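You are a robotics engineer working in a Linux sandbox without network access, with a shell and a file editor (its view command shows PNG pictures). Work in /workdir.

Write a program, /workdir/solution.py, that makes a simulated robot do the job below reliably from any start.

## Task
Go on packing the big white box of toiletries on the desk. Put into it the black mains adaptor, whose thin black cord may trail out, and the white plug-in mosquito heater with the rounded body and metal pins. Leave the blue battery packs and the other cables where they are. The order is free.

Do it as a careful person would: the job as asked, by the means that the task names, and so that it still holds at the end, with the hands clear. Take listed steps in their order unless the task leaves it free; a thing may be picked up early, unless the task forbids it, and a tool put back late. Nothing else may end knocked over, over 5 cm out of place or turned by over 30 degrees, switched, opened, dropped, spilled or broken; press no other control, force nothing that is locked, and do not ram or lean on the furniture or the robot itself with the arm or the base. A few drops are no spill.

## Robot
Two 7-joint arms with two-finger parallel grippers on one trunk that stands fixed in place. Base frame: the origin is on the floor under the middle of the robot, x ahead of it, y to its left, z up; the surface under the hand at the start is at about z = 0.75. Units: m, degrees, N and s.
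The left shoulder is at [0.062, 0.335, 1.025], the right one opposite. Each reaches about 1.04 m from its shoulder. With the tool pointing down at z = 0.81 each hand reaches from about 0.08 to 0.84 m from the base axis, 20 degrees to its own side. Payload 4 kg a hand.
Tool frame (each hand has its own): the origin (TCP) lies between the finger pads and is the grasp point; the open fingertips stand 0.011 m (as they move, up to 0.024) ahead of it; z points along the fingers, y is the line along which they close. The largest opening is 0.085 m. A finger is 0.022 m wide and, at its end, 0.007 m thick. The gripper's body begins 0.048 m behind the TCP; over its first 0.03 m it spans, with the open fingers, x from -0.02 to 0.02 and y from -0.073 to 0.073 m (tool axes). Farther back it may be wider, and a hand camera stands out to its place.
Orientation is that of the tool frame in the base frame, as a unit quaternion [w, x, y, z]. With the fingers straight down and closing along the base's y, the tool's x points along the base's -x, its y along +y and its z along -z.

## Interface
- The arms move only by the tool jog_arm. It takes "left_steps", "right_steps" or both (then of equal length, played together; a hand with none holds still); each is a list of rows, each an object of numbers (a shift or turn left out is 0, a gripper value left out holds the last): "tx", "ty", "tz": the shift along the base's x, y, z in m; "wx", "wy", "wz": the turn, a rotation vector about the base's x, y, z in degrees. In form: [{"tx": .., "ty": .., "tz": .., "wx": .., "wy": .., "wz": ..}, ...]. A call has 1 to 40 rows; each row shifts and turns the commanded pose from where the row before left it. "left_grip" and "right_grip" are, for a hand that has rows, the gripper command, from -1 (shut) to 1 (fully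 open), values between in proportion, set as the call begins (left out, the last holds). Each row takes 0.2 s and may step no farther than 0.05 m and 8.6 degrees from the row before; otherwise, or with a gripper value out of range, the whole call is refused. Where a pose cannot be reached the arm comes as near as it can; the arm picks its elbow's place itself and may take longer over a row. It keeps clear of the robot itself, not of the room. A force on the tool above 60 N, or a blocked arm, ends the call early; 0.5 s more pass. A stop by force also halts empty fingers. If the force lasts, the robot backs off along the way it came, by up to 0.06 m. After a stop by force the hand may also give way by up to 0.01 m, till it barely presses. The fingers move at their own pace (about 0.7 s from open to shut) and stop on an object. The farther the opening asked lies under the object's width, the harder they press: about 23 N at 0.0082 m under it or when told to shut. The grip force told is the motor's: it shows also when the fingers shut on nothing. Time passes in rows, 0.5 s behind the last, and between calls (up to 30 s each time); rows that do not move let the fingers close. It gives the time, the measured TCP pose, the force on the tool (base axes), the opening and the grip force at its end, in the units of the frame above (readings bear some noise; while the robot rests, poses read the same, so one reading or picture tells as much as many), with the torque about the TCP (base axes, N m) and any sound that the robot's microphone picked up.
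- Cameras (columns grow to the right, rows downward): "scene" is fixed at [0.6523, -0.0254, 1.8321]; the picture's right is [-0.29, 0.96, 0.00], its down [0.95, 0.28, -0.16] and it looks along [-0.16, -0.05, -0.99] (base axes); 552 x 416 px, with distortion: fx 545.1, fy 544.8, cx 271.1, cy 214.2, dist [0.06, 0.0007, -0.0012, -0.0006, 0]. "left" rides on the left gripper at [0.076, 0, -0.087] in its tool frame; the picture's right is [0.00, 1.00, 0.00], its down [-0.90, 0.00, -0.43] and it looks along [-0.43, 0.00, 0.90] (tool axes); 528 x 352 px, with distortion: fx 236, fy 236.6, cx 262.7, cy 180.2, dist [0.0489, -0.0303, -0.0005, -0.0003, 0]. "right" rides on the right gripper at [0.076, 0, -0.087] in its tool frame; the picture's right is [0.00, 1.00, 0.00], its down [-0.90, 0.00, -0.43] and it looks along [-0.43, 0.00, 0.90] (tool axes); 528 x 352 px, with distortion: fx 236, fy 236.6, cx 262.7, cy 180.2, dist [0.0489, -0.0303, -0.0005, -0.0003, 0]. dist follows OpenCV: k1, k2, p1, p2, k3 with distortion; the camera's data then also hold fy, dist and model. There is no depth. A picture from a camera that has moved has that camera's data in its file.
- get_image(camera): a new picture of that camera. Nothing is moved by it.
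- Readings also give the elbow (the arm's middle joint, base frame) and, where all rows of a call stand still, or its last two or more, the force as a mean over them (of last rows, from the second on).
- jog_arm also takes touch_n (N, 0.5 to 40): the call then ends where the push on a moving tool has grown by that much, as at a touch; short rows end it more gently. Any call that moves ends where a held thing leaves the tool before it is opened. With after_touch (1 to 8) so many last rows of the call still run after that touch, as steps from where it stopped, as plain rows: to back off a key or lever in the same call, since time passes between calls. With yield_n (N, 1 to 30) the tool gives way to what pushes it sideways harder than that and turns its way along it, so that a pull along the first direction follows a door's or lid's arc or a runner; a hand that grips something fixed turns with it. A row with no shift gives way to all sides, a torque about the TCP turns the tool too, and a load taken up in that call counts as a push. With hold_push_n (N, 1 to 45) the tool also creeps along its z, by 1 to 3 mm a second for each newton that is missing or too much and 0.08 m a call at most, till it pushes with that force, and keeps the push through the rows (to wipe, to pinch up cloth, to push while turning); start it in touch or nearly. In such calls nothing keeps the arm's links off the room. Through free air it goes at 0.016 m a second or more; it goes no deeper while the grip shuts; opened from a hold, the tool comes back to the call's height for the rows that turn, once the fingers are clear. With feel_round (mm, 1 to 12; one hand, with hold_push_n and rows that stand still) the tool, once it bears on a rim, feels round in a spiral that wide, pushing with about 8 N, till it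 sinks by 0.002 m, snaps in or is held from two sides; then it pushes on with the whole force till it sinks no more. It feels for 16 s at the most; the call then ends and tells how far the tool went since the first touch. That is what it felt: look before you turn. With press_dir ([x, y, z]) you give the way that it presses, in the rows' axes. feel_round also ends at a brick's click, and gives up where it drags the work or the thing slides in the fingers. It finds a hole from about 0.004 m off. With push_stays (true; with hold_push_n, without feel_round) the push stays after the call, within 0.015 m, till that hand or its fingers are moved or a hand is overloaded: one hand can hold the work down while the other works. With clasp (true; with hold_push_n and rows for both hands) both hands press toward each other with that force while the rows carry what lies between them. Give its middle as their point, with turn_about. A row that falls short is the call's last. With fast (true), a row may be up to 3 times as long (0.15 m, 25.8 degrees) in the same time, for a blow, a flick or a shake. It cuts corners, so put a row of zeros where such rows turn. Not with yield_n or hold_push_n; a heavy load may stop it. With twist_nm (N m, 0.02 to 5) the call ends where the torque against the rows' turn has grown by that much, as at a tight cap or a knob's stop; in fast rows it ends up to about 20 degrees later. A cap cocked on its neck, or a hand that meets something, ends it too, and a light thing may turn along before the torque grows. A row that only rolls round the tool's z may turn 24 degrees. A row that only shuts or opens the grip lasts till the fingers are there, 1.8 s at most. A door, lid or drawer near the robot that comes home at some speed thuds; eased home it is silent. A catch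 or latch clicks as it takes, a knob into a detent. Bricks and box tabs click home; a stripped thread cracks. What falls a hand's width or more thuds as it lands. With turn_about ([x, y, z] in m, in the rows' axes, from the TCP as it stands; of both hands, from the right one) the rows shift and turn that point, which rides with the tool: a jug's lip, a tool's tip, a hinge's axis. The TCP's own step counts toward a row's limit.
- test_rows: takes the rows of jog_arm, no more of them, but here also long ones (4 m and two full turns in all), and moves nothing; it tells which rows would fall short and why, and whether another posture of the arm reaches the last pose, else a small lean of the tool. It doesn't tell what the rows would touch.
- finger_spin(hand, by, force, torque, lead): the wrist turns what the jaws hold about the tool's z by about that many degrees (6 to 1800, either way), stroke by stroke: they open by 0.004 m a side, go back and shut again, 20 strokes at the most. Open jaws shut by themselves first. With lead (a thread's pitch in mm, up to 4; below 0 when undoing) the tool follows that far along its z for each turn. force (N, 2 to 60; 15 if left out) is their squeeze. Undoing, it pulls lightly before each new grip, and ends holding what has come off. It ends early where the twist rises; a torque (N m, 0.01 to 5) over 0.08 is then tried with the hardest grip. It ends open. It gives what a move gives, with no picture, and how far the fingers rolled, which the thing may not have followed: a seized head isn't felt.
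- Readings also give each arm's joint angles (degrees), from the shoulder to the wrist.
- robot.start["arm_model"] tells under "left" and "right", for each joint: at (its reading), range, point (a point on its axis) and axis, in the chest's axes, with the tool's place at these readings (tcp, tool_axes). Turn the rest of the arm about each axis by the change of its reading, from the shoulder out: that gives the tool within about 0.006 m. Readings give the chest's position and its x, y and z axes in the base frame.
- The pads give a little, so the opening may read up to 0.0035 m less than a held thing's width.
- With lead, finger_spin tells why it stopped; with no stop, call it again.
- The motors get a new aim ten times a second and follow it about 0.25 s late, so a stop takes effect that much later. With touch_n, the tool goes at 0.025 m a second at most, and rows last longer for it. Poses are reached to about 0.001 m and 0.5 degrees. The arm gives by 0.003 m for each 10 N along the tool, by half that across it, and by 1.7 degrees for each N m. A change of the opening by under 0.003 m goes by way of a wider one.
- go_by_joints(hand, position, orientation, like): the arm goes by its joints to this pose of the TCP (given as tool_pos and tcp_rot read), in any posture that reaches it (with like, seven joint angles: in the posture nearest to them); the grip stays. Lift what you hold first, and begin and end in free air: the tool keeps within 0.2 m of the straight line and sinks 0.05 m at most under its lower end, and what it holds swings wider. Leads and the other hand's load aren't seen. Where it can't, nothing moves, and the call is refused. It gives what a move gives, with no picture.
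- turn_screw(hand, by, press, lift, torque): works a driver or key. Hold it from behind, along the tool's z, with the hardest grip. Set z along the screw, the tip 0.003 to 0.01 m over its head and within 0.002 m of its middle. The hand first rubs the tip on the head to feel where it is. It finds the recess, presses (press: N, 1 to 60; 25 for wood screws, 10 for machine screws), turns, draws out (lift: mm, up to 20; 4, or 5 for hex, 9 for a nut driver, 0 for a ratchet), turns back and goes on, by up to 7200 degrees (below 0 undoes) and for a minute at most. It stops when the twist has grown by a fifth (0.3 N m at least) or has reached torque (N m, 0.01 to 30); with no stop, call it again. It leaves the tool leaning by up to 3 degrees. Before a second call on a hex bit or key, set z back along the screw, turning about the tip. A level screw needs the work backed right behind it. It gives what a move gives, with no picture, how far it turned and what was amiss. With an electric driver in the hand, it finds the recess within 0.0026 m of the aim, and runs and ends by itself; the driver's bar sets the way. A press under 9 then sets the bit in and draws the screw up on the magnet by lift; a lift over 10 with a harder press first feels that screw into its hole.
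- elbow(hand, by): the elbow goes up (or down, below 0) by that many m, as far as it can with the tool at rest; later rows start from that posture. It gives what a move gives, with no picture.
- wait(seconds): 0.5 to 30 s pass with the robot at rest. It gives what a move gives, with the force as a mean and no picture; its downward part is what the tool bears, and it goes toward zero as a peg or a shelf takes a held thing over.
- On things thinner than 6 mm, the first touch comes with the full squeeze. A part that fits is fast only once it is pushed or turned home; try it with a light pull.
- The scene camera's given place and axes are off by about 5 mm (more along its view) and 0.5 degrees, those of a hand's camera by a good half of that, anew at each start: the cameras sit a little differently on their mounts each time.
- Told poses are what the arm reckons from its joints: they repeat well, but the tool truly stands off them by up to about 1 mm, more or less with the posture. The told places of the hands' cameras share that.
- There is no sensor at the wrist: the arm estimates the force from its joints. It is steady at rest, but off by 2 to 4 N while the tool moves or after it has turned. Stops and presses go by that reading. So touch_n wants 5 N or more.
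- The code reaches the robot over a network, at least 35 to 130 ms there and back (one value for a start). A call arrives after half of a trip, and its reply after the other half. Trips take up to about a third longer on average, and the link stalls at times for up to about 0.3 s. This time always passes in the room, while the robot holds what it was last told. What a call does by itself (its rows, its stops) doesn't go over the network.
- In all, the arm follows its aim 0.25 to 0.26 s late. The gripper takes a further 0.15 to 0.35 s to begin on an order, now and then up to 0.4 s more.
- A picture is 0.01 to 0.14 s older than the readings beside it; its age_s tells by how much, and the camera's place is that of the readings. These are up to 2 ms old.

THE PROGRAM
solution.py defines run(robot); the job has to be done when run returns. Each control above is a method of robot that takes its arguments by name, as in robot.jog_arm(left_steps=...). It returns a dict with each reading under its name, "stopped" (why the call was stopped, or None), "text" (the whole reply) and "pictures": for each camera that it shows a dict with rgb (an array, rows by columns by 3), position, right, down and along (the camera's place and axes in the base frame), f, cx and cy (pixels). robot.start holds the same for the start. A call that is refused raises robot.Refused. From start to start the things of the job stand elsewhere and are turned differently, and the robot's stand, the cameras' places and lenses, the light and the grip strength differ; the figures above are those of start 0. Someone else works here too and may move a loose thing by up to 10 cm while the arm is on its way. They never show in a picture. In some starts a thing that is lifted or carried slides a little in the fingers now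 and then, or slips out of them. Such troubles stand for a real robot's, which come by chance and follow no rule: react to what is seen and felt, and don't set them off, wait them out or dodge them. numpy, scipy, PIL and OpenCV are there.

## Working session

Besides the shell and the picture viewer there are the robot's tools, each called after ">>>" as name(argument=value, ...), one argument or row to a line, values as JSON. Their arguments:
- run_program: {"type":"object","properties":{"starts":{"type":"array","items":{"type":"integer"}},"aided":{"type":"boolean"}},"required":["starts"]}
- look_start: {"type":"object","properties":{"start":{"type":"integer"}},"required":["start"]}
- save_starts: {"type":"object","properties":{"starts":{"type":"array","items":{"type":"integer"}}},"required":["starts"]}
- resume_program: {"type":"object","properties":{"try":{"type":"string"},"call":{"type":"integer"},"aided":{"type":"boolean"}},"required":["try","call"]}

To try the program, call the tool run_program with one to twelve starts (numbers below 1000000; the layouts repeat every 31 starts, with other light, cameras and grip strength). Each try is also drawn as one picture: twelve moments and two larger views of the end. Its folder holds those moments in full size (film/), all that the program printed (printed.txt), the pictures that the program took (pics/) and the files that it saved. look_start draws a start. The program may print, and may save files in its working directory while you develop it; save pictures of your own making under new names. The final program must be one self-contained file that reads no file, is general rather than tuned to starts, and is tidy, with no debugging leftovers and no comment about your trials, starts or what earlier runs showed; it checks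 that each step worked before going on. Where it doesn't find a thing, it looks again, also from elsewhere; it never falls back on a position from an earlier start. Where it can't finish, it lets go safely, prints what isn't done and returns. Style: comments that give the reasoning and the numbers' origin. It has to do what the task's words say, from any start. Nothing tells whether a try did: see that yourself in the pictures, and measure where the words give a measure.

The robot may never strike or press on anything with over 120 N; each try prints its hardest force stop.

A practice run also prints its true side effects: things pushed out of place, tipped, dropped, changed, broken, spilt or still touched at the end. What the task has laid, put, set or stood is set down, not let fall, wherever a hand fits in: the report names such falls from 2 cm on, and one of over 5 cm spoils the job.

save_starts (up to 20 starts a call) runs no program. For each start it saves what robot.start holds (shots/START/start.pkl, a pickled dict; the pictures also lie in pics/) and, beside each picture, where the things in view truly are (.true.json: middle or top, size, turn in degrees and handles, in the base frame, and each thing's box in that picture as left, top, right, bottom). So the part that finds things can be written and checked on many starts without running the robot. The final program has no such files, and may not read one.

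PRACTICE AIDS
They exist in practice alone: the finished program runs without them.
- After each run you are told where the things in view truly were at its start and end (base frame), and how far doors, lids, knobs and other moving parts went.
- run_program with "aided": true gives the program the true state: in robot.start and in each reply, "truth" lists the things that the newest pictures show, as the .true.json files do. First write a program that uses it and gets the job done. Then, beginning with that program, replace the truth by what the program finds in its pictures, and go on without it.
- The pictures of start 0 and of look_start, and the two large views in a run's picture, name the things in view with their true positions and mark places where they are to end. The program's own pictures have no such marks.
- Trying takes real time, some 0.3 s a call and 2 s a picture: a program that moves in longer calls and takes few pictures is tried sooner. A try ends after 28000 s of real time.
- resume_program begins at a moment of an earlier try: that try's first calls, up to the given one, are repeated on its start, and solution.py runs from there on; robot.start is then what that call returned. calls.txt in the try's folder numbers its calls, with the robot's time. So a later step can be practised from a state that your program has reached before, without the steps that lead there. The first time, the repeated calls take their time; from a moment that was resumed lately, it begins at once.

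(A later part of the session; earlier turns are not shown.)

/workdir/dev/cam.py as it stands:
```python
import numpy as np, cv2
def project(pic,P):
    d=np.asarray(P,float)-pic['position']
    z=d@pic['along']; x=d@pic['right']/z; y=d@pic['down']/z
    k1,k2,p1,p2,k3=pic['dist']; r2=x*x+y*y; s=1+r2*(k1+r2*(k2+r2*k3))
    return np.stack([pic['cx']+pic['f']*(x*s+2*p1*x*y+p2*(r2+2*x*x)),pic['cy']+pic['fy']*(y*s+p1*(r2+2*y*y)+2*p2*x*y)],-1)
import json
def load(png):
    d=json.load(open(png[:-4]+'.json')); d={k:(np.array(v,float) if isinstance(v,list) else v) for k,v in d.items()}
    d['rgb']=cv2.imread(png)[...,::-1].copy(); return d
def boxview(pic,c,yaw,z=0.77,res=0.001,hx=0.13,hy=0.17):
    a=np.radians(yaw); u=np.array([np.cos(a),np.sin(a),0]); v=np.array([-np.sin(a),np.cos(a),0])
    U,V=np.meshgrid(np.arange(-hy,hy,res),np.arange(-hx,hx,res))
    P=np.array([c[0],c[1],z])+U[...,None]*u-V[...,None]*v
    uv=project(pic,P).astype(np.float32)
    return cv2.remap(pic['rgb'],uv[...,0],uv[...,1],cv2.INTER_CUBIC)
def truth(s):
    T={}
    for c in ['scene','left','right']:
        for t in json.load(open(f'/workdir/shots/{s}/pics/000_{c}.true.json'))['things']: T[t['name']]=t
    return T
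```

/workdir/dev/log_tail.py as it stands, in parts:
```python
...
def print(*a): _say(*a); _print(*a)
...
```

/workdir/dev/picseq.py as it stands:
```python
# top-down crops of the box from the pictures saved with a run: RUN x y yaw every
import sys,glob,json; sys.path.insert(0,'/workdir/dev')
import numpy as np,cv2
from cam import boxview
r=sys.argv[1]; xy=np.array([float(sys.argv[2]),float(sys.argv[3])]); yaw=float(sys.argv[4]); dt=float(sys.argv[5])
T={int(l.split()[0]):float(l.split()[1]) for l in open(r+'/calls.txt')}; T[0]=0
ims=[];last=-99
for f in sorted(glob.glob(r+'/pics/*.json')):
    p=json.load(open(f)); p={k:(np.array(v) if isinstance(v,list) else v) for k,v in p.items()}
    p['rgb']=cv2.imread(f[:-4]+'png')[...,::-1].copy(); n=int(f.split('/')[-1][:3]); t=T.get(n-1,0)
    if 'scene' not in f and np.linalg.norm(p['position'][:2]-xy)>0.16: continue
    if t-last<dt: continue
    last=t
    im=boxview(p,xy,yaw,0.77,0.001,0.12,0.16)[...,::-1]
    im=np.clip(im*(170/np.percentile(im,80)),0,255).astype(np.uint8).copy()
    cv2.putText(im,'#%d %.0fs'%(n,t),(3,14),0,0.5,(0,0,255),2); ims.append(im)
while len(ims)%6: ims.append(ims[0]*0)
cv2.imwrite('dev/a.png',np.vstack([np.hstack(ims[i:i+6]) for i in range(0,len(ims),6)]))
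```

>>> run_program(
  starts=[556161,929711,572188,284318,122684,137622,626421,753924,907828,835571,893138,482152],
)

```text
start 556161: the program ran to its end; ended at 109 s after 59 calls; force stops 0; side effects: none; picture: runs/034_start556161/film.png
truly, at the start (base frame, m): black mains adaptor middle [0.514, -0.144, 0.765], turned -92.0 degrees; big white box middle [0.706, -0.042, 0.812], turned 91.0 degrees; white plug-in mosquito heater middle [0.53, 0.158, 0.764], turned -90.0 degrees; black cord of the mains adaptor middle [0.424, -0.147, 0.756]; cap of the toner bottle middle [0.606, 0.038, 0.765], turned -89.0 degrees; brown bottle of toner middle [0.638, 0.038, 0.765], turned -89.0 degrees
truly, at the end (base frame, m): black mains adaptor middle [0.706, -0.104, 0.789], turned -83.0 degrees; big white box middle [0.706, -0.042, 0.812], turned 91.0 degrees; white plug-in mosquito heater middle [0.775, -0.15, 0.786], turned 12.0 degrees; barrel plug of the mains adaptor middle [0.533, -0.238, 0.754], turned 142.0 degrees; black cord of the mains adaptor middle [0.579, -0.114, 0.82]; white carton of thread middle [0.641, -0.177, 0.762], turned 91.0 degrees
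The mosquito heater lies in the box.
The mains adaptor lies in the box.

start 929711: the program ran to its end; ended at 112 s after 59 calls; force stops 0; side effects: none; picture: runs/034_start929711/film.png
truly, at the start (base frame, m): black mains adaptor middle [0.514, -0.144, 0.765], turned -92.0 degrees; big white box middle [0.706, -0.042, 0.812], turned 91.0 degrees; white plug-in mosquito heater middle [0.53, 0.158, 0.764], turned -90.0 degrees; black cord of the mains adaptor middle [0.424, -0.147, 0.756]; cap of the toner bottle middle [0.606, 0.038, 0.765], turned -89.0 degrees
truly, at the end (base frame, m): black mains adaptor middle [0.687, -0.115, 0.787], turned -110.0 degrees; big white box middle [0.706, -0.042, 0.812], turned 91.0 degrees; white plug-in mosquito heater middle [0.773, -0.15, 0.786], turned 11.0 degrees; barrel plug of the mains adaptor middle [0.574, -0.155, 0.77], turned 79.0 degrees; white carton of thread middle [0.641, -0.177, 0.762], turned 91.0 degrees; thick white supply flex middle [0.664, 0.662, 0.738]
The mosquito heater lies in the box.
The mains adaptor lies in the box.

start 572188: the program ran to its end; ended at 108 s after 59 calls; force stops 0; side effects: none; picture: runs/034_start572188/film.png
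truly, at the start (base frame, m): black mains adaptor middle [0.514, -0.144, 0.765], turned -92.0 degrees; big white box middle [0.706, -0.042, 0.812], turned 91.0 degrees; white plug-in mosquito heater middle [0.53, 0.158, 0.764], turned -90.0 degrees; black cord of the mains adaptor middle [0.424, -0.147, 0.756]; barrel plug of the mains adaptor middle [0.512, -0.353, 0.754], turned -169.0 degrees; white carton of cotton buds middle [0.633, -0.143, 0.765], turned 91.0 degrees; white carton of thread middle [0.641, -0.177, 0.762], turned 91.0 degrees; cap of the toner bottle middle [0.606, 0.038, 0.765], turned -89.0 degrees; small yellow pack of plasters middle [0.608, -0.041, 0.759], turned 89.0 degrees; brown bottle of toner middle [0.638, 0.038, 0.765], turned -89.0 degrees
truly, at the end (base frame, m): black mains adaptor middle [0.674, -0.085, 0.788], turned 111.0 degrees; big white box middle [0.706, -0.042, 0.812], turned 91.0 degrees; white plug-in mosquito heater middle [0.765, -0.124, 0.786], turned -100.0 degrees; black cord of the mains adaptor middle [0.642, -0.161, 0.848]; barrel plug of the mains adaptor middle [0.582, -0.159, 0.808], turned -75.0 degrees; white carton of thread middle [0.641, -0.177, 0.762], turned 91.0 degrees; thick white supply flex middle [0.664, 0.662, 0.738]
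The mosquito heater lies in the box.
The mains adaptor lies in the box.

start 284318: the program ran to its end; ended at 178 s after 107 calls; force stops 0; side effects: none; picture: runs/034_start284318/film.png
truly, at the start (base frame, m): black mains adaptor middle [0.564, -0.144, 0.765], turned -92.0 degrees; big white box middle [0.781, -0.028, 0.812], turned 73.0 degrees; white plug-in mosquito heater middle [0.58, 0.158, 0.764], turned -90.0 degrees; black cord of the mains adaptor middle [0.474, -0.147, 0.756]; barrel plug of the mains adaptor middle [0.562, -0.353, 0.754], turned -169.0 degrees; white carton of thread middle [0.679, -0.137, 0.762], turned 73.0 degrees; white carton of cotton buds middle [0.681, -0.103, 0.765], turned 73.0 degrees
truly, at the end (base frame, m): black mains adaptor middle [0.815, -0.122, 0.79], turned -16.0 degrees; big white box middle [0.79, -0.033, 0.818], turned 75.0 degrees; white plug-in mosquito heater middle [0.83, 0.015, 0.775], turned -122.0 degrees
The mosquito heater lies in the box.
The mains adaptor lies in the box.

start 122684: the program ran to its end; ended at 136 s after 79 calls; force stops 0; side effects: none; picture: runs/034_start122684/film.png
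truly, at the start (base frame, m): black mains adaptor middle [0.564, -0.144, 0.765], turned -92.0 degrees; big white box middle [0.781, -0.028, 0.812], turned 73.0 degrees; white plug-in mosquito heater middle [0.58, 0.158, 0.764], turned -90.0 degrees; black cord of the mains adaptor middle [0.474, -0.147, 0.756]
truly, at the end (base frame, m): black mains adaptor middle [0.792, -0.1, 0.788], turned -107.0 degrees; big white box middle [0.781, -0.028, 0.812], turned 73.0 degrees; white plug-in mosquito heater middle [0.795, 0.045, 0.774], turned -109.0 degrees
The mosquito heater lies in the box.
The mains adaptor lies in the box.

start 137622: the program ran to its end; ended at 114 s after 61 calls; force stops 0; side effects: none; picture: runs/034_start137622/film.png
truly, at the start (base frame, m): black mains adaptor middle [0.564, -0.144, 0.765], turned -92.0 degrees; big white box middle [0.772, 0.002, 0.812], turned 78.0 degrees; white plug-in mosquito heater middle [0.58, 0.158, 0.764], turned -90.0 degrees; black cord of the mains adaptor middle [0.474, -0.147, 0.756]; barrel plug of the mains adaptor middle [0.562, -0.353, 0.754], turned -169.0 degrees
truly, at the end (base frame, m): black mains adaptor middle [0.75, -0.092, 0.794], turned 38.0 degrees; big white box middle [0.772, 0.002, 0.812], turned 78.0 degrees; white plug-in mosquito heater middle [0.815, -0.049, 0.775], turned 78.0 degrees
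The mosquito heater lies in the box.
The mains adaptor lies in the box.

start 626421: the program ran to its end; ended at 209 s after 124 calls; force stops 0; side effects: none; picture: runs/034_start626421/film.png
truly, at the start (base frame, m): black mains adaptor middle [0.514, -0.094, 0.765], turned -92.0 degrees; big white box middle [0.713, 0.007, 0.812], turned 88.0 degrees; white plug-in mosquito heater middle [0.53, 0.208, 0.764], turned -90.0 degrees; black cord of the mains adaptor middle [0.424, -0.097, 0.756]; white carton of cotton buds middle [0.635, -0.091, 0.765], turned 88.0 degrees; white carton of thread middle [0.642, -0.125, 0.762], turned 88.0 degrees; barrel plug of the mains adaptor middle [0.512, -0.303, 0.754], turned -169.0 degrees; small yellow pack of plasters middle [0.616, 0.013, 0.759], turned 86.0 degrees; white tube of shampoo middle [0.67, -0.025, 0.76], turned 88.0 degrees; brown bottle of hair oil middle [0.642, 0.056, 0.765], turned 88.0 degrees; white usb charger middle [0.721, -0.091, 0.766], turned 177.0 degrees; slim white toothbrush carton middle [0.709, -0.059, 0.762], turned 88.0 degrees; cap of the toner bottle middle [0.617, 0.091, 0.765], turned -92.0 degrees; flat white carton of floss middle [0.715, -0.127, 0.758], turned 88.0 degrees; cap of the hair oil bottle middle [0.674, 0.054, 0.765], turned 88.0 degrees
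truly, at the end (base frame, m): black mains adaptor middle [0.767, -0.014, 0.779], turned 83.0 degrees; big white box middle [0.713, 0.007, 0.812], turned 88.0 degrees; white plug-in mosquito heater middle [0.688, -0.08, 0.79], turned 178.0 degrees
The mosquito heater lies in the box.
The mains adaptor lies in the box.

start 753924: the program ran to its end; ended at 112 s after 59 calls; force stops 0; side effects: none; picture: runs/034_start753924/film.png
truly, at the start (base frame, m): black mains adaptor middle [0.514, -0.094, 0.765], turned -92.0 degrees; big white box middle [0.713, 0.007, 0.812], turned 88.0 degrees; white plug-in mosquito heater middle [0.53, 0.208, 0.764], turned -90.0 degrees; black cord of the mains adaptor middle [0.424, -0.097, 0.756]; barrel plug of the mains adaptor middle [0.512, -0.303, 0.754], turned -169.0 degrees; white carton of thread middle [0.642, -0.125, 0.762], turned 88.0 degrees; white carton of cotton buds middle [0.635, -0.091, 0.765], turned 88.0 degrees; small yellow pack of plasters middle [0.616, 0.013, 0.759], turned 86.0 degrees
truly, at the end (base frame, m): black mains adaptor middle [0.766, -0.064, 0.787], turned 59.0 degrees; big white box middle [0.713, 0.007, 0.812], turned 88.0 degrees; white plug-in mosquito heater middle [0.689, -0.078, 0.791], turned 152.0 degrees
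The mosquito heater lies in the box.
The mains adaptor lies in the box.

start 907828: the program ran to its end; ended at 113 s after 61 calls; force stops 0; side effects: none; picture: runs/034_start907828/film.png
truly, at the start (base frame, m): black mains adaptor middle [0.514, -0.144, 0.765], turned -92.0 degrees; big white box middle [0.712, -0.047, 0.812], turned 84.0 degrees; white plug-in mosquito heater middle [0.53, 0.158, 0.764], turned -90.0 degrees; black cord of the mains adaptor middle [0.424, -0.147, 0.756]
truly, at the end (base frame, m): black mains adaptor middle [0.705, -0.105, 0.789], turned -81.0 degrees; big white box middle [0.712, -0.047, 0.812], turned 84.0 degrees; white plug-in mosquito heater middle [0.767, -0.157, 0.786], turned -7.0 degrees; barrel plug of the mains adaptor middle [0.533, -0.24, 0.754], turned 151.0 degrees; black cord of the mains adaptor middle [0.576, -0.108, 0.818]; white carton of thread middle [0.632, -0.173, 0.762], turned 84.0 degrees; thick white supply flex middle [0.664, 0.662, 0.738]
The mosquito heater lies in the box.
The mains adaptor lies in the box.

start 835571: the program ran to its end; ended at 181 s after 103 calls; force stops 0; side effects: none; picture: runs/034_start835571/film.png
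truly, at the start (base frame, m): black mains adaptor middle [0.564, -0.144, 0.765], turned -92.0 degrees; big white box middle [0.787, -0.047, 0.812], turned 94.0 degrees; white plug-in mosquito heater middle [0.58, 0.158, 0.764], turned -90.0 degrees; cap of the toner bottle middle [0.682, 0.026, 0.765], turned -83.0 degrees; black cord of the mains adaptor middle [0.474, -0.147, 0.756]
truly, at the end (base frame, m): black mains adaptor middle [0.825, -0.026, 0.771], turned 93.0 degrees; big white box middle [0.787, -0.047, 0.812], turned 94.0 degrees; white plug-in mosquito heater middle [0.838, -0.087, 0.78], turned 98.0 degrees; red switch of the socket block middle [0.38, 0.705, 0.778], turned to -12.0 degrees (shut -12.0, open 12.0)
truly, parts that move: red switch of the socket block turns from -12 (shut) to 12 (open) degrees: -12 at the start, -12 to -12 on the way, -12 at the end
The mosquito heater is not seen in the box.
The mosquito heater lies in the box.
The mains adaptor lies in the box.

start 893138: the program ran to its end; ended at 110 s after 59 calls; force stops 0; side effects: none; picture: runs/034_start893138/film.png
truly, at the start (base frame, m): black mains adaptor middle [0.564, -0.144, 0.765], turned -92.0 degrees; big white box middle [0.787, -0.047, 0.812], turned 94.0 degrees; white plug-in mosquito heater middle [0.58, 0.158, 0.764], turned -90.0 degrees; black cord of the mains adaptor middle [0.474, -0.147, 0.756]; cap of the toner bottle middle [0.682, 0.026, 0.765], turned -83.0 degrees
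truly, at the end (base frame, m): black mains adaptor middle [0.84, -0.013, 0.796], turned 66.0 degrees; big white box middle [0.787, -0.047, 0.812], turned 94.0 degrees; white plug-in mosquito heater middle [0.827, -0.018, 0.767], turned 78.0 degrees; red switch of the socket block middle [0.38, 0.705, 0.778], turned to -12.0 degrees (shut -12.0, open 12.0)
truly, parts that move: red switch of the socket block turns from -12 (shut) to 12 (open) degrees: -12 at the start, -12 to -12 on the way, -12 at the end
The mosquito heater lies in the box.
The mains adaptor lies in the box.

start 482152: the program ran to its end; ended at 118 s after 61 calls; force stops 0; side effects: none; picture: runs/034_start482152/film.png
truly, at the start (base frame, m): black mains adaptor middle [0.514, -0.194, 0.765], turned -92.0 degrees; big white box middle [0.74, -0.095, 0.812], turned 97.0 degrees; white plug-in mosquito heater middle [0.53, 0.108, 0.764], turned -90.0 degrees; cap of the toner bottle middle [0.631, -0.021, 0.765], turned -83.0 degrees; brown bottle of hair oil middle [0.656, -0.043, 0.766], turned 92.0 degrees; brown bottle of toner middle [0.663, -0.017, 0.765], turned -83.0 degrees; cap of the hair oil bottle middle [0.688, -0.041, 0.767], turned 92.0 degrees; black cord of the mains adaptor middle [0.424, -0.197, 0.756]; broad white shoe cloth carton middle [0.723, 0.027, 0.762], turned 97.0 degrees; small yellow pack of plasters middle [0.643, -0.105, 0.759], turned 96.0 degrees
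truly, at the end (base frame, m): black mains adaptor middle [0.789, -0.06, 0.77], turned 94.0 degrees; big white box middle [0.74, -0.095, 0.812], turned 97.0 degrees; white plug-in mosquito heater middle [0.794, -0.15, 0.786], turned 99.0 degrees; thick white supply flex middle [0.664, 0.612, 0.738]; white carton of thread middle [0.691, -0.236, 0.762], turned 97.0 degrees; white carton of cotton buds middle [0.679, -0.204, 0.765], turned 97.0 degrees; red switch of the socket block middle [0.33, 0.655, 0.778], turned to -12.0 degrees (shut -12.0, open 12.0); barrel plug of the mains adaptor middle [0.603, -0.083, 0.85], turned 129.0 degrees
truly, parts that move: red switch of the socket block turns from -12 (shut) to 12 (open) degrees: -12 at the start, -12 to -12 on the way, -12 at the end
The mosquito heater lies in the box.
The mains adaptor lies in the box.
```

```bash
cd /workdir && md5sum solution.py && cat src/[1-6]_*.py | md5sum && cp solution.py dev/solution_v27.py && python3 dev/triple2.py runs/034_* && cp dev/a.png dev/b1.png && python3 dev/picseq.py runs/034_start835571 0.787 -0.047 94 3 && cp dev/a.png dev/b2.png && echo ok
```

```text
4d94325a60dae5af04b322f631d1c6f6  solution.py
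4d94325a60dae5af04b322f631d1c6f6  -
ok
```

View /workdir/dev/b1.png

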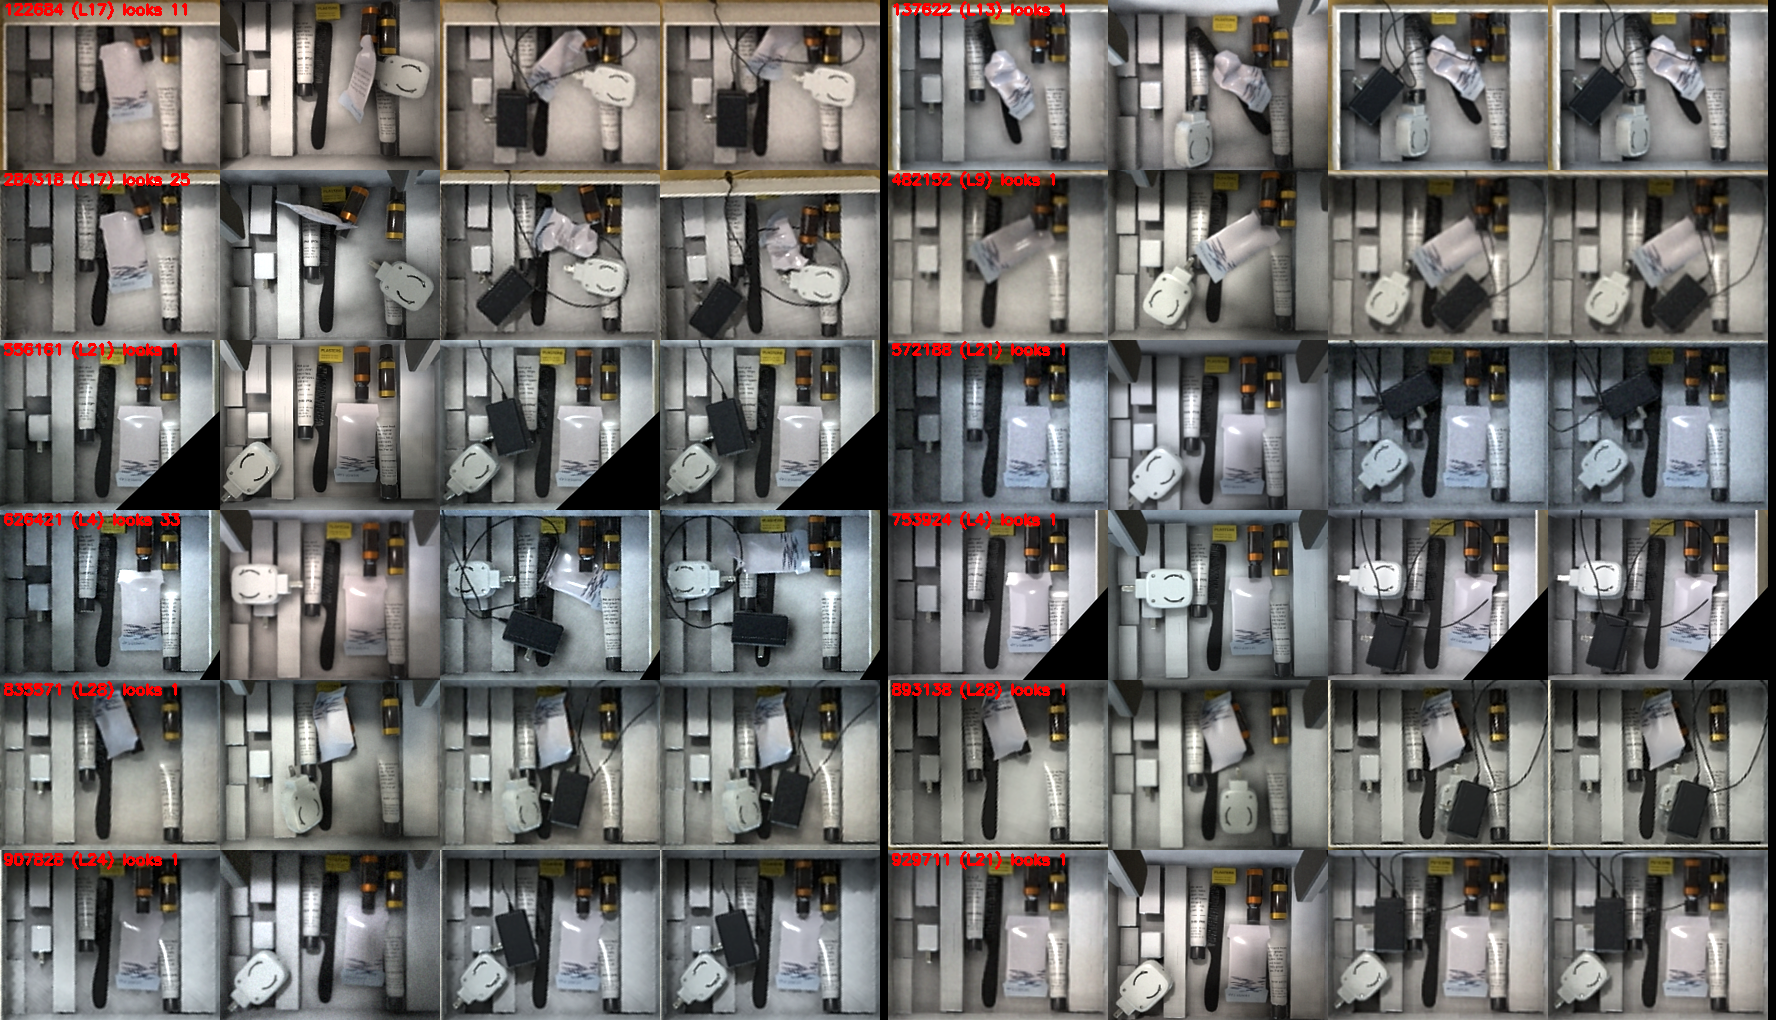

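View /workdir/dev/b2.png

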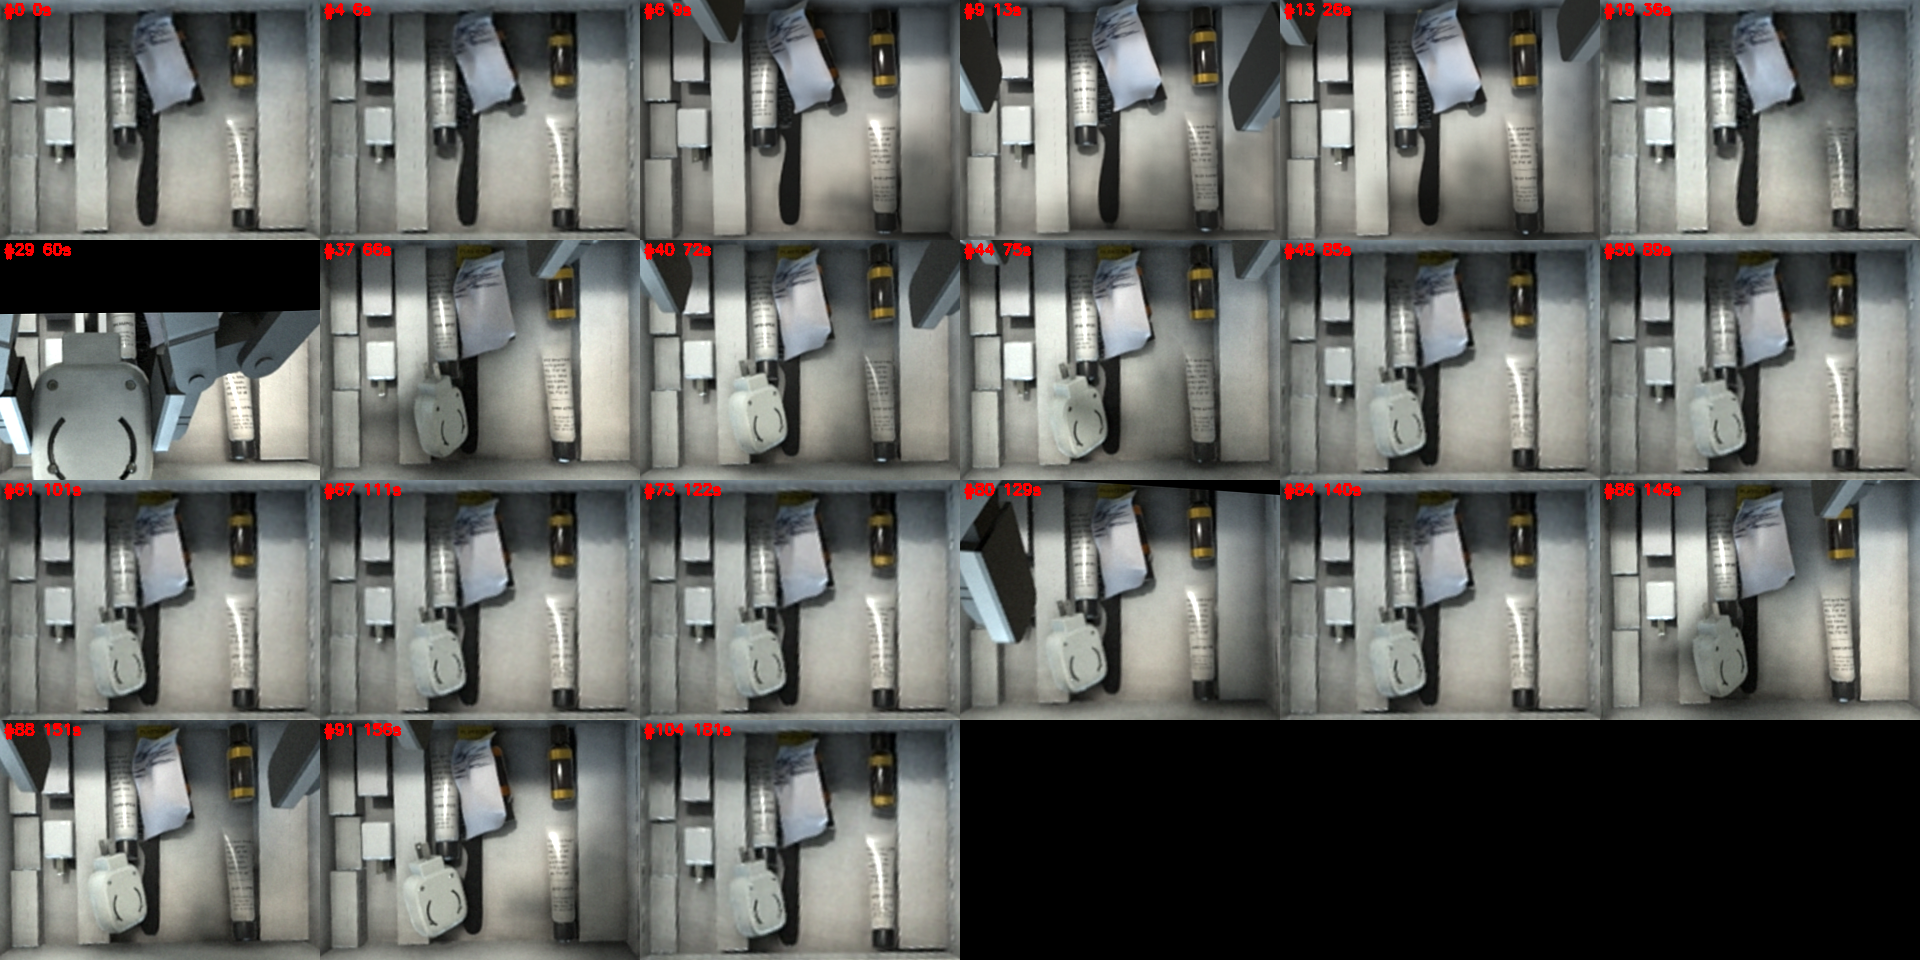

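```bash
cd /workdir && md5sum solution.py dev/solution_v27.py && wc -l solution.py && ls runs | tail -5 && python3 -c "
for s in [599815, 352412, 658621, 458049, 463118, 390389, 578305, 440464, 764664, 845170, 982843, 234160]: print(s, s%31)"
```

```text
4d94325a60dae5af04b322f631d1c6f6  solution.py
4d94325a60dae5af04b322f631d1c6f6  dev/solution_v27.py
1173 solution.py
034_start753924
034_start835571
034_start893138
034_start907828
034_start929711
599815 27
352412 4
658621 26
458049 24
463118 9
390389 6
578305 0
440464 16
764664 18
845170 17
982843 19
234160 17
```

```bash
cd /workdir && sed -n 1,420p solution.py
```

```text
"""Pack the mosquito heater and the mains adaptor into the big white box.

For each of the two: map what already lies in the box, look closely at the thing, choose a
grip and a resting place that suit each other, carry it over, lower it until it touches,
let go, and look that it lies there. Lengths are in m, angles in degrees, base frame.
"""
from collections import namedtuple
from contextlib import suppress
from itertools import product

import cv2
import numpy as np
from scipy.spatial.transform import Rotation

# ---------------------------------------------------------------- the room and the robot

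DESK_Z = 0.75                              # from the task
BOX_HALF = np.array([0.1515, 0.114])       # the box measures 0.303 x 0.228 x 0.125 outside
WALL = 0.003                               # thickness of its card, walls and floor
RIM_Z = DESK_Z + 0.125
FLOOR_Z = DESK_Z + WALL
CARRY_Z = RIM_Z + 0.065                    # the TCP; a held thing then passes 0.035 over the rim
WORK_CENTRE, WORK_HALF = (0.62, 0.0), (0.40, 0.55)   # as much of the desk as the arms can serve

SIDE = {"left": 1, "right": -1}
SHOULDER = np.array([0.062, 0.335, 1.025])  # the left one
FULL_OPENING = 0.085
CAMERA = np.array([0.076, 0.0, -0.087])    # the hand's camera in the tool frame
CAMERA_TILT = 25.0                         # so at this pitch of the hand it looks straight down
WRIST = 0.31                               # from the TCP back to the wrist's middle (arm model)
REACH = (0.30, 0.72)                       # shoulder to wrist; folded it is 0.25, stretched 0.735

# A way in which a thing can lie. Its frame: origin under the middle of the body, x along it
# toward the tail (the heater's neck, the adaptor's cord). Parts are (x from, x to, half width).
#   body    what the cameras match, the part to be gripped first
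#   extras  thin parts that need room as well
#   grip_x  where along x the pads go
#   doubt   taken off the match, so that a rare way of lying has to be seen more clearly
Lie = namedtuple("Lie", "body extras height grip_x doubt")
Kind = namedtuple("Kind", "name dark lies")

HEATER = Kind("mosquito heater", False, (
    Lie([(-0.030, 0.030, 0.025), (0.030, 0.042, 0.012)], [(0.042, 0.058, 0.004)], 0.028, 0.0, 0.0),
    Lie([(-0.030, 0.030, 0.015), (0.030, 0.042, 0.012)], [(0.042, 0.058, 0.008)], 0.051, 0.0, 0.1),
))
# The adaptor's pins stand out of a long side, 0.005 from the middle toward the head. A finger
# is 0.022 wide and leans, so the pads go 0.021 toward the cord: at least 0.006 clear of the
# pins, and still on the body.
ADAPTOR = Kind("mains adaptor", True, (
    Lie([(-0.0365, 0.0365, 0.021)], [(-0.009, -0.001, 0.038), (0.0365, 0.050, 0.003)], 0.030, 0.021, 0.0),
    Lie([(-0.0375, 0.0375, 0.016)], [(0.0365, 0.050, 0.003)], 0.060, 0.0, 0.05),
    Lie([(-0.025, 0.025, 0.018)], [], 0.075, 0.0, 0.15),
))
# The cord keeps its curl, a loop some 0.12 across: its near side and middle, in the adaptor's frame.
CORD_LOOP = np.array([(0.10, -0.02), (0.06, -0.07), (0.10, -0.13), (0.11, -0.075)])

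Thing = namedtuple("Thing", "kind lie xy yaw score")
Box = namedtuple("Box", "xy yaw score")    # yaw: the direction of the long side


def turn2(yaw):
    c, s = np.cos(np.radians(yaw)), np.sin(np.radians(yaw))
    return np.array([[c, -s], [s, c]])


def at_height(xy, z):
    xy = np.asarray(xy, float)
    return np.concatenate([xy, np.broadcast_to(z, xy.shape[:-1])[..., None]], -1)


def grid(half, step):
    """Points of a rectangle round the origin; rows run along x, columns along y."""
    nx, ny = (int(round(h / step)) for h in half)
    return np.stack(np.mgrid[-nx:nx + 1, -ny:ny + 1], -1) * step


def disc(radius, step):
    return (np.linalg.norm(grid((radius, radius), step), axis=-1) <= radius).astype(np.uint8)


def into(frame, xy):
    """Base coordinates to those of a box or a thing."""
    return (np.asarray(xy) - frame.xy) @ turn2(frame.yaw)


def out_of(frame, xy):
    return frame.xy + np.asarray(xy) @ turn2(frame.yaw).T


def box_distance(box, xy):
    """Distance from the outside of the box's walls, below zero within."""
    over = np.abs(into(box, xy)) - BOX_HALF
    return np.linalg.norm(np.maximum(over, 0), axis=-1) + np.minimum(over.max(-1), 0)


def wrap(angle, period=360.0):
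    return (angle + period / 2) % period - period / 2


def tool_axes(yaw, pitch):
    """The tool's axes as columns. At (0, 0) it points down, the camera toward the robot.
    The pitch turns it about the closing line and lifts the camera's side."""
    return Rotation.from_euler("ZY", [yaw, pitch], degrees=True).as_matrix() @ np.diag([-1.0, 1.0, -1.0])


def tip_ahead(opening):
    """The fingertips swing forward as they close, from 0.011 to 0.024 ahead of the TCP."""
    return 0.024 - 0.013 * (opening / FULL_OPENING) ** 2.5


def hand_blocks(opening):
    """The hand as blocks ((x range), (y range), (z range)) in the tool frame, from its
    outline in side views."""
    pad, tip = opening / 2, tip_ahead(opening)
    knuckle, link = pad + 0.034, 0.062 + 0.15 * opening
    blocks = [((-0.020, 0.020), (-0.042, 0.042), (-0.100, -0.052)),      # palm
              ((-0.038, 0.038), (-0.038, 0.038), (-0.220, -0.098)),      # wrist
              ((-0.055, -0.032), (-0.017, 0.017), (-0.123, -0.082))]     # block on its back
    for s in (-1, 1):
        blocks += [((-0.011, 0.011), (s * pad, s * (pad + 0.007)), (tip - 0.040, tip)),
                   ((-0.011, 0.011), (s * pad, s * (pad + 0.014)), (tip - 0.040, tip - 0.007)),
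                   ((-0.020, 0.020), (s * max(pad - 0.012, 0), s * knuckle), (tip - 0.066, tip - 0.040)),
                   ((-0.020, 0.020), (s * 0.010, s * max(knuckle, link)), (tip - 0.106, tip - 0.066))]
    return blocks


CAMERA_BLOCKS = [((0.038, 0.070), (-0.008, 0.008), (-0.128, -0.100)),    # bracket
                 ((0.064, 0.086), (-0.016, 0.016), (-0.117, -0.083)),    # camera
                 ((0.086, 0.099), (-0.016, 0.016), (-0.117, -0.095)),
                 ((0.035, 0.077), (-0.047, 0.047), (-0.172, -0.136))]    # the arm's own sensor head


def block_points(blocks, step):
    """Points on the blocks' faces."""
    found = []
    for block in blocks:
        axes = [np.linspace(a, b, int(abs(b - a) / step) + 2) for a, b in block]
        points = np.stack(np.meshgrid(*axes, indexing="ij"), -1)
        face = np.ones(points.shape[:3], bool)
        face[1:-1, 1:-1, 1:-1] = False
        found.append(points[face])
    return np.concatenate(found)


def tool_pose(readings, hand):
    w, x, y, z = readings[hand + "_tcp_rot"]
    return np.array(readings[hand + "_tool_pos"], float), Rotation.from_quat([x, y, z, w]).as_matrix()


# ---------------------------------------------------------------- seeing

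def ramp(value, zero, one):
    return np.clip((value - zero) / (one - zero), 0, 1)


def blur(image, sigma):
    return cv2.GaussianBlur(image.astype(np.float32), (0, 0), sigma)


class View:
    """A picture, what its colours mean, and which of its pixels the robot does not cover."""

    def __init__(self, camera, picture, readings):
        self.picture = picture
        self.eye = np.array(picture["position"], float)
        self.axes = np.array([picture["right"], picture["down"], picture["along"]], float).T
        self.free = np.ones(picture["rgb"].shape[:2], np.uint8)
        for hand in SIDE:
            self.cover_arm(readings, hand, own=hand == camera)

        # Ratios of the channels do not depend on shadows; the 10 keeps the grain of dark
        # pixels down. The wood has a yellowness of 0.5 to 0.85 and, in the lamp's sheen,
        # still 0.2; white and black things have the camera's colour cast, within 0.1 of zero.
        red, green, blue = np.moveaxis(np.log(blur(picture["rgb"], 0.7) + 10), -1, 0)
        self.light = np.log(picture["rgb"].astype(np.float32).mean(-1) + 10)
        self.lilac = (red + blue) / 2 - green
        self.yellow = (red + green) / 2 - blue
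        self.wood = ramp(self.yellow, 0.12, 0.30)
        wooden = (self.free > 0) & (self.yellow > 0.35)
        self.wood_light = np.median(self.light[wooden] if wooden.any() else self.light)

    def pixels(self, points, distort=True):
        """Where points appear; far outside the picture for those beside or behind the camera."""
        p = self.picture
        local = (points - self.eye) @ self.axes
        depth = np.maximum(local[..., 2], 0.004)
        x, y = local[..., 0] / depth, local[..., 1] / depth
        if distort:
            k1, k2, p1, p2, k3 = p.get("dist", np.zeros(5))
            r2 = np.minimum(x * x + y * y, 2.0)    # the lens model holds only within the picture
            gain = 1 + r2 * (k1 + r2 * (k2 + r2 * k3))
            x, y = (x * gain + 2 * p1 * x * y + p2 * (r2 + 2 * x * x),
                    y * gain + 2 * p2 * x * y + p1 * (r2 + 2 * y * y))
        pixels = np.stack([p["cx"] + p["f"] * x, p["cy"] + p.get("fy", p["f"]) * y], -1)
        return np.clip(pixels, -20000, 20000).astype(np.float32)

    def cover(self, points):
        """Take the outline of a convex body out of the picture."""
        if ((points - self.eye) @ self.axes[:, 2]).min() > 0:
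            outline = cv2.convexHull(np.round(self.pixels(points, distort=False)).astype(np.int32))
            cv2.fillConvexPoly(self.free, outline, 0)
            cv2.polylines(self.free, [outline], True, 0, 9)

    def cover_arm(self, readings, hand, own):
        position, axes = tool_pose(readings, hand)
        blocks = hand_blocks(readings[hand + "_width"]) + ([] if own else CAMERA_BLOCKS)
        for block in blocks:
            self.cover(position + np.array(list(product(*block))) @ axes.T)
        if not own:
            joints = [position - 0.2 * axes[:, 2], position - WRIST * axes[:, 2],
                      np.array(readings[hand + "_elbow"], float)]
            ball = 0.062 * np.vstack([np.eye(3), -np.eye(3), 0.58 * np.array(list(product((-1, 1), repeat=3)))])
            for a, b in zip(joints, joints[1:]):
                self.cover(np.vstack([a + ball, b + ball]))

    def read(self, points, *images):
        """Whether the points (a 2-D array of them) are in sight, and the images' values there."""
        where = self.pixels(points)
        seen = cv2.remap(self.free, where, None, cv2.INTER_NEAREST) > 0
        return (seen,) + tuple(cv2.remap(i.astype(np.float32), where, None, cv2.INTER_LINEAR,
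                                         borderMode=cv2.BORDER_REPLICATE) for i in images)

    def passing(self, points, z):
        """Where the lines of sight through the points pass that height."""
        share = (z - points[..., 2:]) / (self.eye[2] - points[..., 2:])
        return (points + share * (self.eye - points))[..., :2]


def correlate(image, weights):
    return cv2.filter2D(image.astype(np.float32), -1, (weights / weights.sum()).astype(np.float32),
                        borderType=cv2.BORDER_REPLICATE)


def rim_evidence(view, poses):
    """For rows of (x, y, yaw, scale): how well the picture shows a rim there, 0 to 1. The rim
    is a thin line, lighter than the wall within, and mostly has wood outside of it."""
    half, along = BOX_HALF - WALL / 2, np.linspace(-0.95, 0.95, 20)
    points, normals = [], []
    for normal in np.array([(1, 0), (-1, 0), (0, 1), (0, -1)]):
        points.append((normal + along[:, None] * normal[::-1]) * half)
        normals.append(np.tile(normal, (len(along), 1)))
    points, normals = np.concatenate(points), np.concatenate(normals)
    turns = np.moveaxis(turn2(poses[:, 2]), -1, 0).transpose(0, 2, 1)
    light, samples = blur(view.light, 0.6), []
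    for offset in (-0.005, 0.0, 0.005):
        xy = poses[:, None, :2] + (points + offset * normals) @ turns * poses[:, 3, None, None]
        samples.append(view.read(at_height(xy, RIM_Z), light, view.wood))
    (seen_in, inner, wood_in), (_, on, wood_on), (seen_out, outer, wood_out) = samples
    line = ramp(on - np.maximum(inner, outer), -0.03, 0.25) * (1 - 0.5 * wood_on)
    evidence = 0.6 * line * (1 - wood_in) + 0.4 * np.maximum(wood_out - wood_in, 0)
    seen = seen_in & seen_out
    # With under a third of the rim in sight, the missing part counts against the pose.
    return (evidence * seen).sum(1) / np.maximum(seen.sum(1), len(points) / 3)


def fit_box(view, guess, within):
    """The box's pose near a guess, and by how much the camera is higher than it is told."""
    best = np.array([*guess.xy, guess.yaw, 1.0])
    for reach, step, yaws, scales in ((within, 0.003, np.arange(-4.5, 5, 1.5), [0]),
                                      (0.004, 0.001, np.arange(-1.2, 1.3, 0.4), [-0.015, 0, 0.015]),
                                      (0.001, 0.0005, [-0.2, 0, 0.2], np.arange(-0.012, 0.013, 0.003))):
        shifts = np.array([(x, y, a, s) for x, y in grid((reach, reach), step).reshape(-1, 2)
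                           for a in yaws for s in scales])
        poses = best + shifts
        scores = rim_evidence(view, poses)
        # Where the picture leaves a direction open, the pose stays with the guess.
        index = np.argmax(scores - 1.0 * np.linalg.norm(poses[:, :2] - guess.xy, axis=1))
        best = poses[index]
    return Box(best[:2], best[2], scores[index]), (view.eye[2] - RIM_Z) * (1 / best[3] - 1)


def search_box(view):
    """The best pose of the box anywhere on the desk."""
    step, fine = 0.006, 0.002
    xy = grid(np.add(WORK_HALF, 0.05), fine) + WORK_CENTRE
    seen, light, wood = view.read(at_height(xy, RIM_Z), blur(view.light, 0.6), view.wood)
    line = ramp(cv2.morphologyEx(light, cv2.MORPH_TOPHAT, np.ones((5, 5))), 0.03, 0.2) * seen
    line = cv2.dilate(line.astype(np.float32), np.ones((5, 5)))[1::3, 1::3]
    wood, xy = blur(np.where(seen, wood, 0.5), 1)[1::3, 1::3], xy[1::3, 1::3]
    guesses = []
    for yaw in np.arange(0, 180, 4.0):
        distance = box_distance(Box(np.zeros(2), yaw, 0), grid((0.21, 0.21), step))
        score = (correlate(line, np.abs(distance) < 0.004) - correlate(wood, distance < 0)
                 + correlate(wood, (distance > 0.003) & (distance < 0.02)))
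        index = np.unravel_index(np.argmax(score), score.shape)
        guesses.append(Box(xy[index], yaw, score[index]))
    return fit_box(view, max(guesses, key=lambda b: b.score), 0.021)[0]


def part_distance(parts, xy, corner=0.004):
    """Distance from the union of rounded rectangles (x from, x to, half width)."""
    distances = []
    for x0, x1, half in parts:
        over = np.abs(xy - [(x0 + x1) / 2, 0]) - [(x1 - x0) / 2 - corner, half - corner]
        distances.append(np.linalg.norm(np.maximum(over, 0), axis=-1) + np.minimum(over.max(-1), 0) - corner)
    return np.min(distances, axis=0)


def likeness(view, kind, box, points, step):
    """For a level grid of points over the desk: whether each is in sight, how much it looks
    like the thing, and how much like anything but the desk."""
    seen, light, wood, yellow, lilac = view.read(points, view.light, view.wood, view.yellow, blur(view.lilac, 2))
    low, high = view.passing(points, DESK_Z), view.passing(points, RIM_Z)
    for share in np.linspace(0, 1, 9):    # what is in or behind the box does not count
        seen &= box_distance(box, low + share * (high - low)) > 0.003
    # The sheen pales the wood, so a thing's want of yellow is judged against the wood round it.
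    window = np.ones((int(0.065 / step) | 1,) * 2)
    around = cv2.morphologyEx(blur(np.where(seen, yellow, 0.6), 0.002 / step), cv2.MORPH_CLOSE, window)
    neutral = ramp(yellow / np.maximum(around, 0.2), 0.65, 0.35)
    # The adaptor has about a third of the wood's brightness, the heater even in shadow as much
    # as the wood. Neither is blue (the battery packs), and the heater is not lilac (the pouch).
    dark = ramp(light - view.wood_light, -0.10, -0.40)
    like = neutral * ramp(yellow, -0.55, -0.35) * (dark if kind.dark else (1 - dark) * ramp(lilac, 0.08, 0.05))
    return seen, like, np.max([like, 0.5 * neutral, dark * (1 - wood)], axis=0)


def desk_map(views, kind, box, xy, step, height):
    """A patch of the desk at that height, as the mean of the views: what lies lower, on the floor
    or a chair, is seen in different places and fades. The unseen counts a little for both."""
    points = at_height(xy, DESK_Z + height)
    seen, like, clutter = map(np.array, zip(*(likeness(view, kind, box, points, step) for view in views)))
    return [((seen * m).sum(0) + 0.003) / (seen.sum(0) + 0.01) for m in (like, clutter)]


def match_thing(views, kind, box, centre, half, step, lies, yaws, shun=()):
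    """Slide the thing's outline over the desk: it has to be filled, with desk all round it."""
    edge = int(round(0.07 / step))
    xy = grid(np.add(half, edge * step), step) + centre
    bottom = desk_map(views, kind, box, xy, step, 0.007)
    radius = np.linalg.norm(grid((edge * step,) * 2, step), axis=-1)
    penalty = 0.5 * correlate(bottom[1], (radius > 0.055) & (radius < 0.07))
    penalty += 0.5 * np.maximum(np.linalg.norm(xy - centre, axis=-1) - 0.25, 0)    # the likelier places first
    for place in shun:
        penalty += np.linalg.norm(xy - place, axis=-1) < 0.04
    around, best = grid((0.056, 0.056), step), None
    for lie in lies:
        # In perspective the sides widen the outline. The footprint is what shows at the bottom
        # and at the top alike, both taken within the rounded edges.
        like, clutter = np.minimum(bottom, desk_map(views, kind, box, xy, step, lie.height - 0.002))
        for yaw in yaws:
            distance = part_distance(lie.body, around @ turn2(yaw), 0.004 if kind.dark else 0.011)
            score = (correlate(like, ramp(distance, 0, -step) * np.where(distance > -0.007, 1, 0.5))
                     - correlate(clutter, ramp(distance, 0, step) * ramp(distance, 0.009, 0.007)))
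            score = (score - penalty - lie.doubt)[edge:-edge, edge:-edge]
            index = np.unravel_index(np.argmax(score), score.shape)
            if best is None or score[index] > best.score:
                best = Thing(kind, lie, xy[edge:-edge, edge:-edge][index], yaw, float(score[index]))
    return best


def guess_thing(views, kind, box, shun):
    """The likeliest place of the thing on the whole desk, away from the places to shun."""
    return match_thing(views, kind, box, WORK_CENTRE, WORK_HALF, 0.004, kind.lies, range(0, 360, 30), shun)


def fit_thing(view, guess, box):
    """The thing's exact pose, given that it lies within 0.014 and 12 degrees of a guess."""
    yaws = guess.yaw + np.arange(-12, 13, 2.0)
    return match_thing([view], guess.kind, box, guess.xy, (0.014, 0.014), 0.001, [guess.lie], yaws)


def find_thing(view, kind, box, near):
    """The thing in a picture from close above, within 0.12 of a point."""
    rough = match_thing([view], kind, box, near, (0.12, 0.12), 0.003, kind.lies, range(0, 360, 15))
    ends = [fit_thing(view, rough._replace(yaw=wrap(rough.yaw + flip)), box) for flip in (0, 180)]
    if not kind.dark:
        return max(ends, key=lambda thing: thing.score)
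    # The adaptor's outline is alike at both ends; its tail is where the cord's dark sleeve comes out.
    xy = grid((0.07, 0.07), 0.001) + rough.xy
    like, _ = desk_map([view], kind, box, xy, 0.001, 0.02)
    sleeve = [(rough.lie.body[0][1] + 0.004, rough.lie.body[0][1] + 0.012, 0.006)]
    return max(ends, key=lambda thing: like[part_distance(sleeve, into(thing, xy)) < 0].mean())


# ---------------------------------------------------------------- what lies in the box

CELL = 0.003
CELLS = grid(BOX_HALF - WALL, CELL)        # the box's floor, in the box's frame

# Maps over CELLS.
#   height    above the box's floor
#   restless  0 to 1: the soft pouch, and whatever moved between the pictures
#   loose     0 to 1: bottles, caps and the comb, which roll or slide; the cartons are white
Contents = namedtuple("Contents", "height restless loose")


def smoothest(cost, slope=0.15, jump=0.8):
    """The best layer for each cell of a cost volume, preferring that of its neighbours
    (semi-global matching). This carries heights from the edges over plain white card."""
    total = np.zeros_like(cost)
    for axis, way in product((0, 1), (1, -1)):
        path = None
        for line, result in zip(np.moveaxis(cost, axis, 0)[::way], np.moveaxis(total, axis, 0)[::way]):
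            if path is None:
                path = line
            else:
                least = path.min(-1, keepdims=True)
                come = np.minimum(path, least + jump)
                come[:, 1:] = np.minimum(come[:, 1:], path[:, :-1] + slope)
                come[:, :-1] = np.minimum(come[:, :-1], path[:, 1:] + slope)
                path = line + come - least
            result += path
    return total.argmin(-1)


def mean_of_seen(views, box, points, images):
    """Each view's image at points in the box, which views see them, and their mean."""
    seen, values = map(np.array, zip(*(view.read(points, image) for view, image in zip(views, images))))
    seen &= np.array([box_distance(box, view.passing(points, RIM_Z)) < -0.005 for view in views])
    return values, seen, (values * seen).sum(0) / np.maximum(seen.sum(0), 1)


def map_contents(views, box):
    """There is no depth, so each cell takes the height at which the views agree about it."""
    xy = out_of(box, grid(np.abs(CELLS[0, 0]), CELL / 2))
    levels = np.arange(-0.002, 0.075, 0.002, dtype=np.float32)
    # Only fine detail is compared: the hand's shadow wanders from picture to picture.
    details = [np.tanh((blur(view.light, 0.7) - blur(view.light, 3)) / 0.06) for view in views]
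    costs = []
    for level in levels:
```

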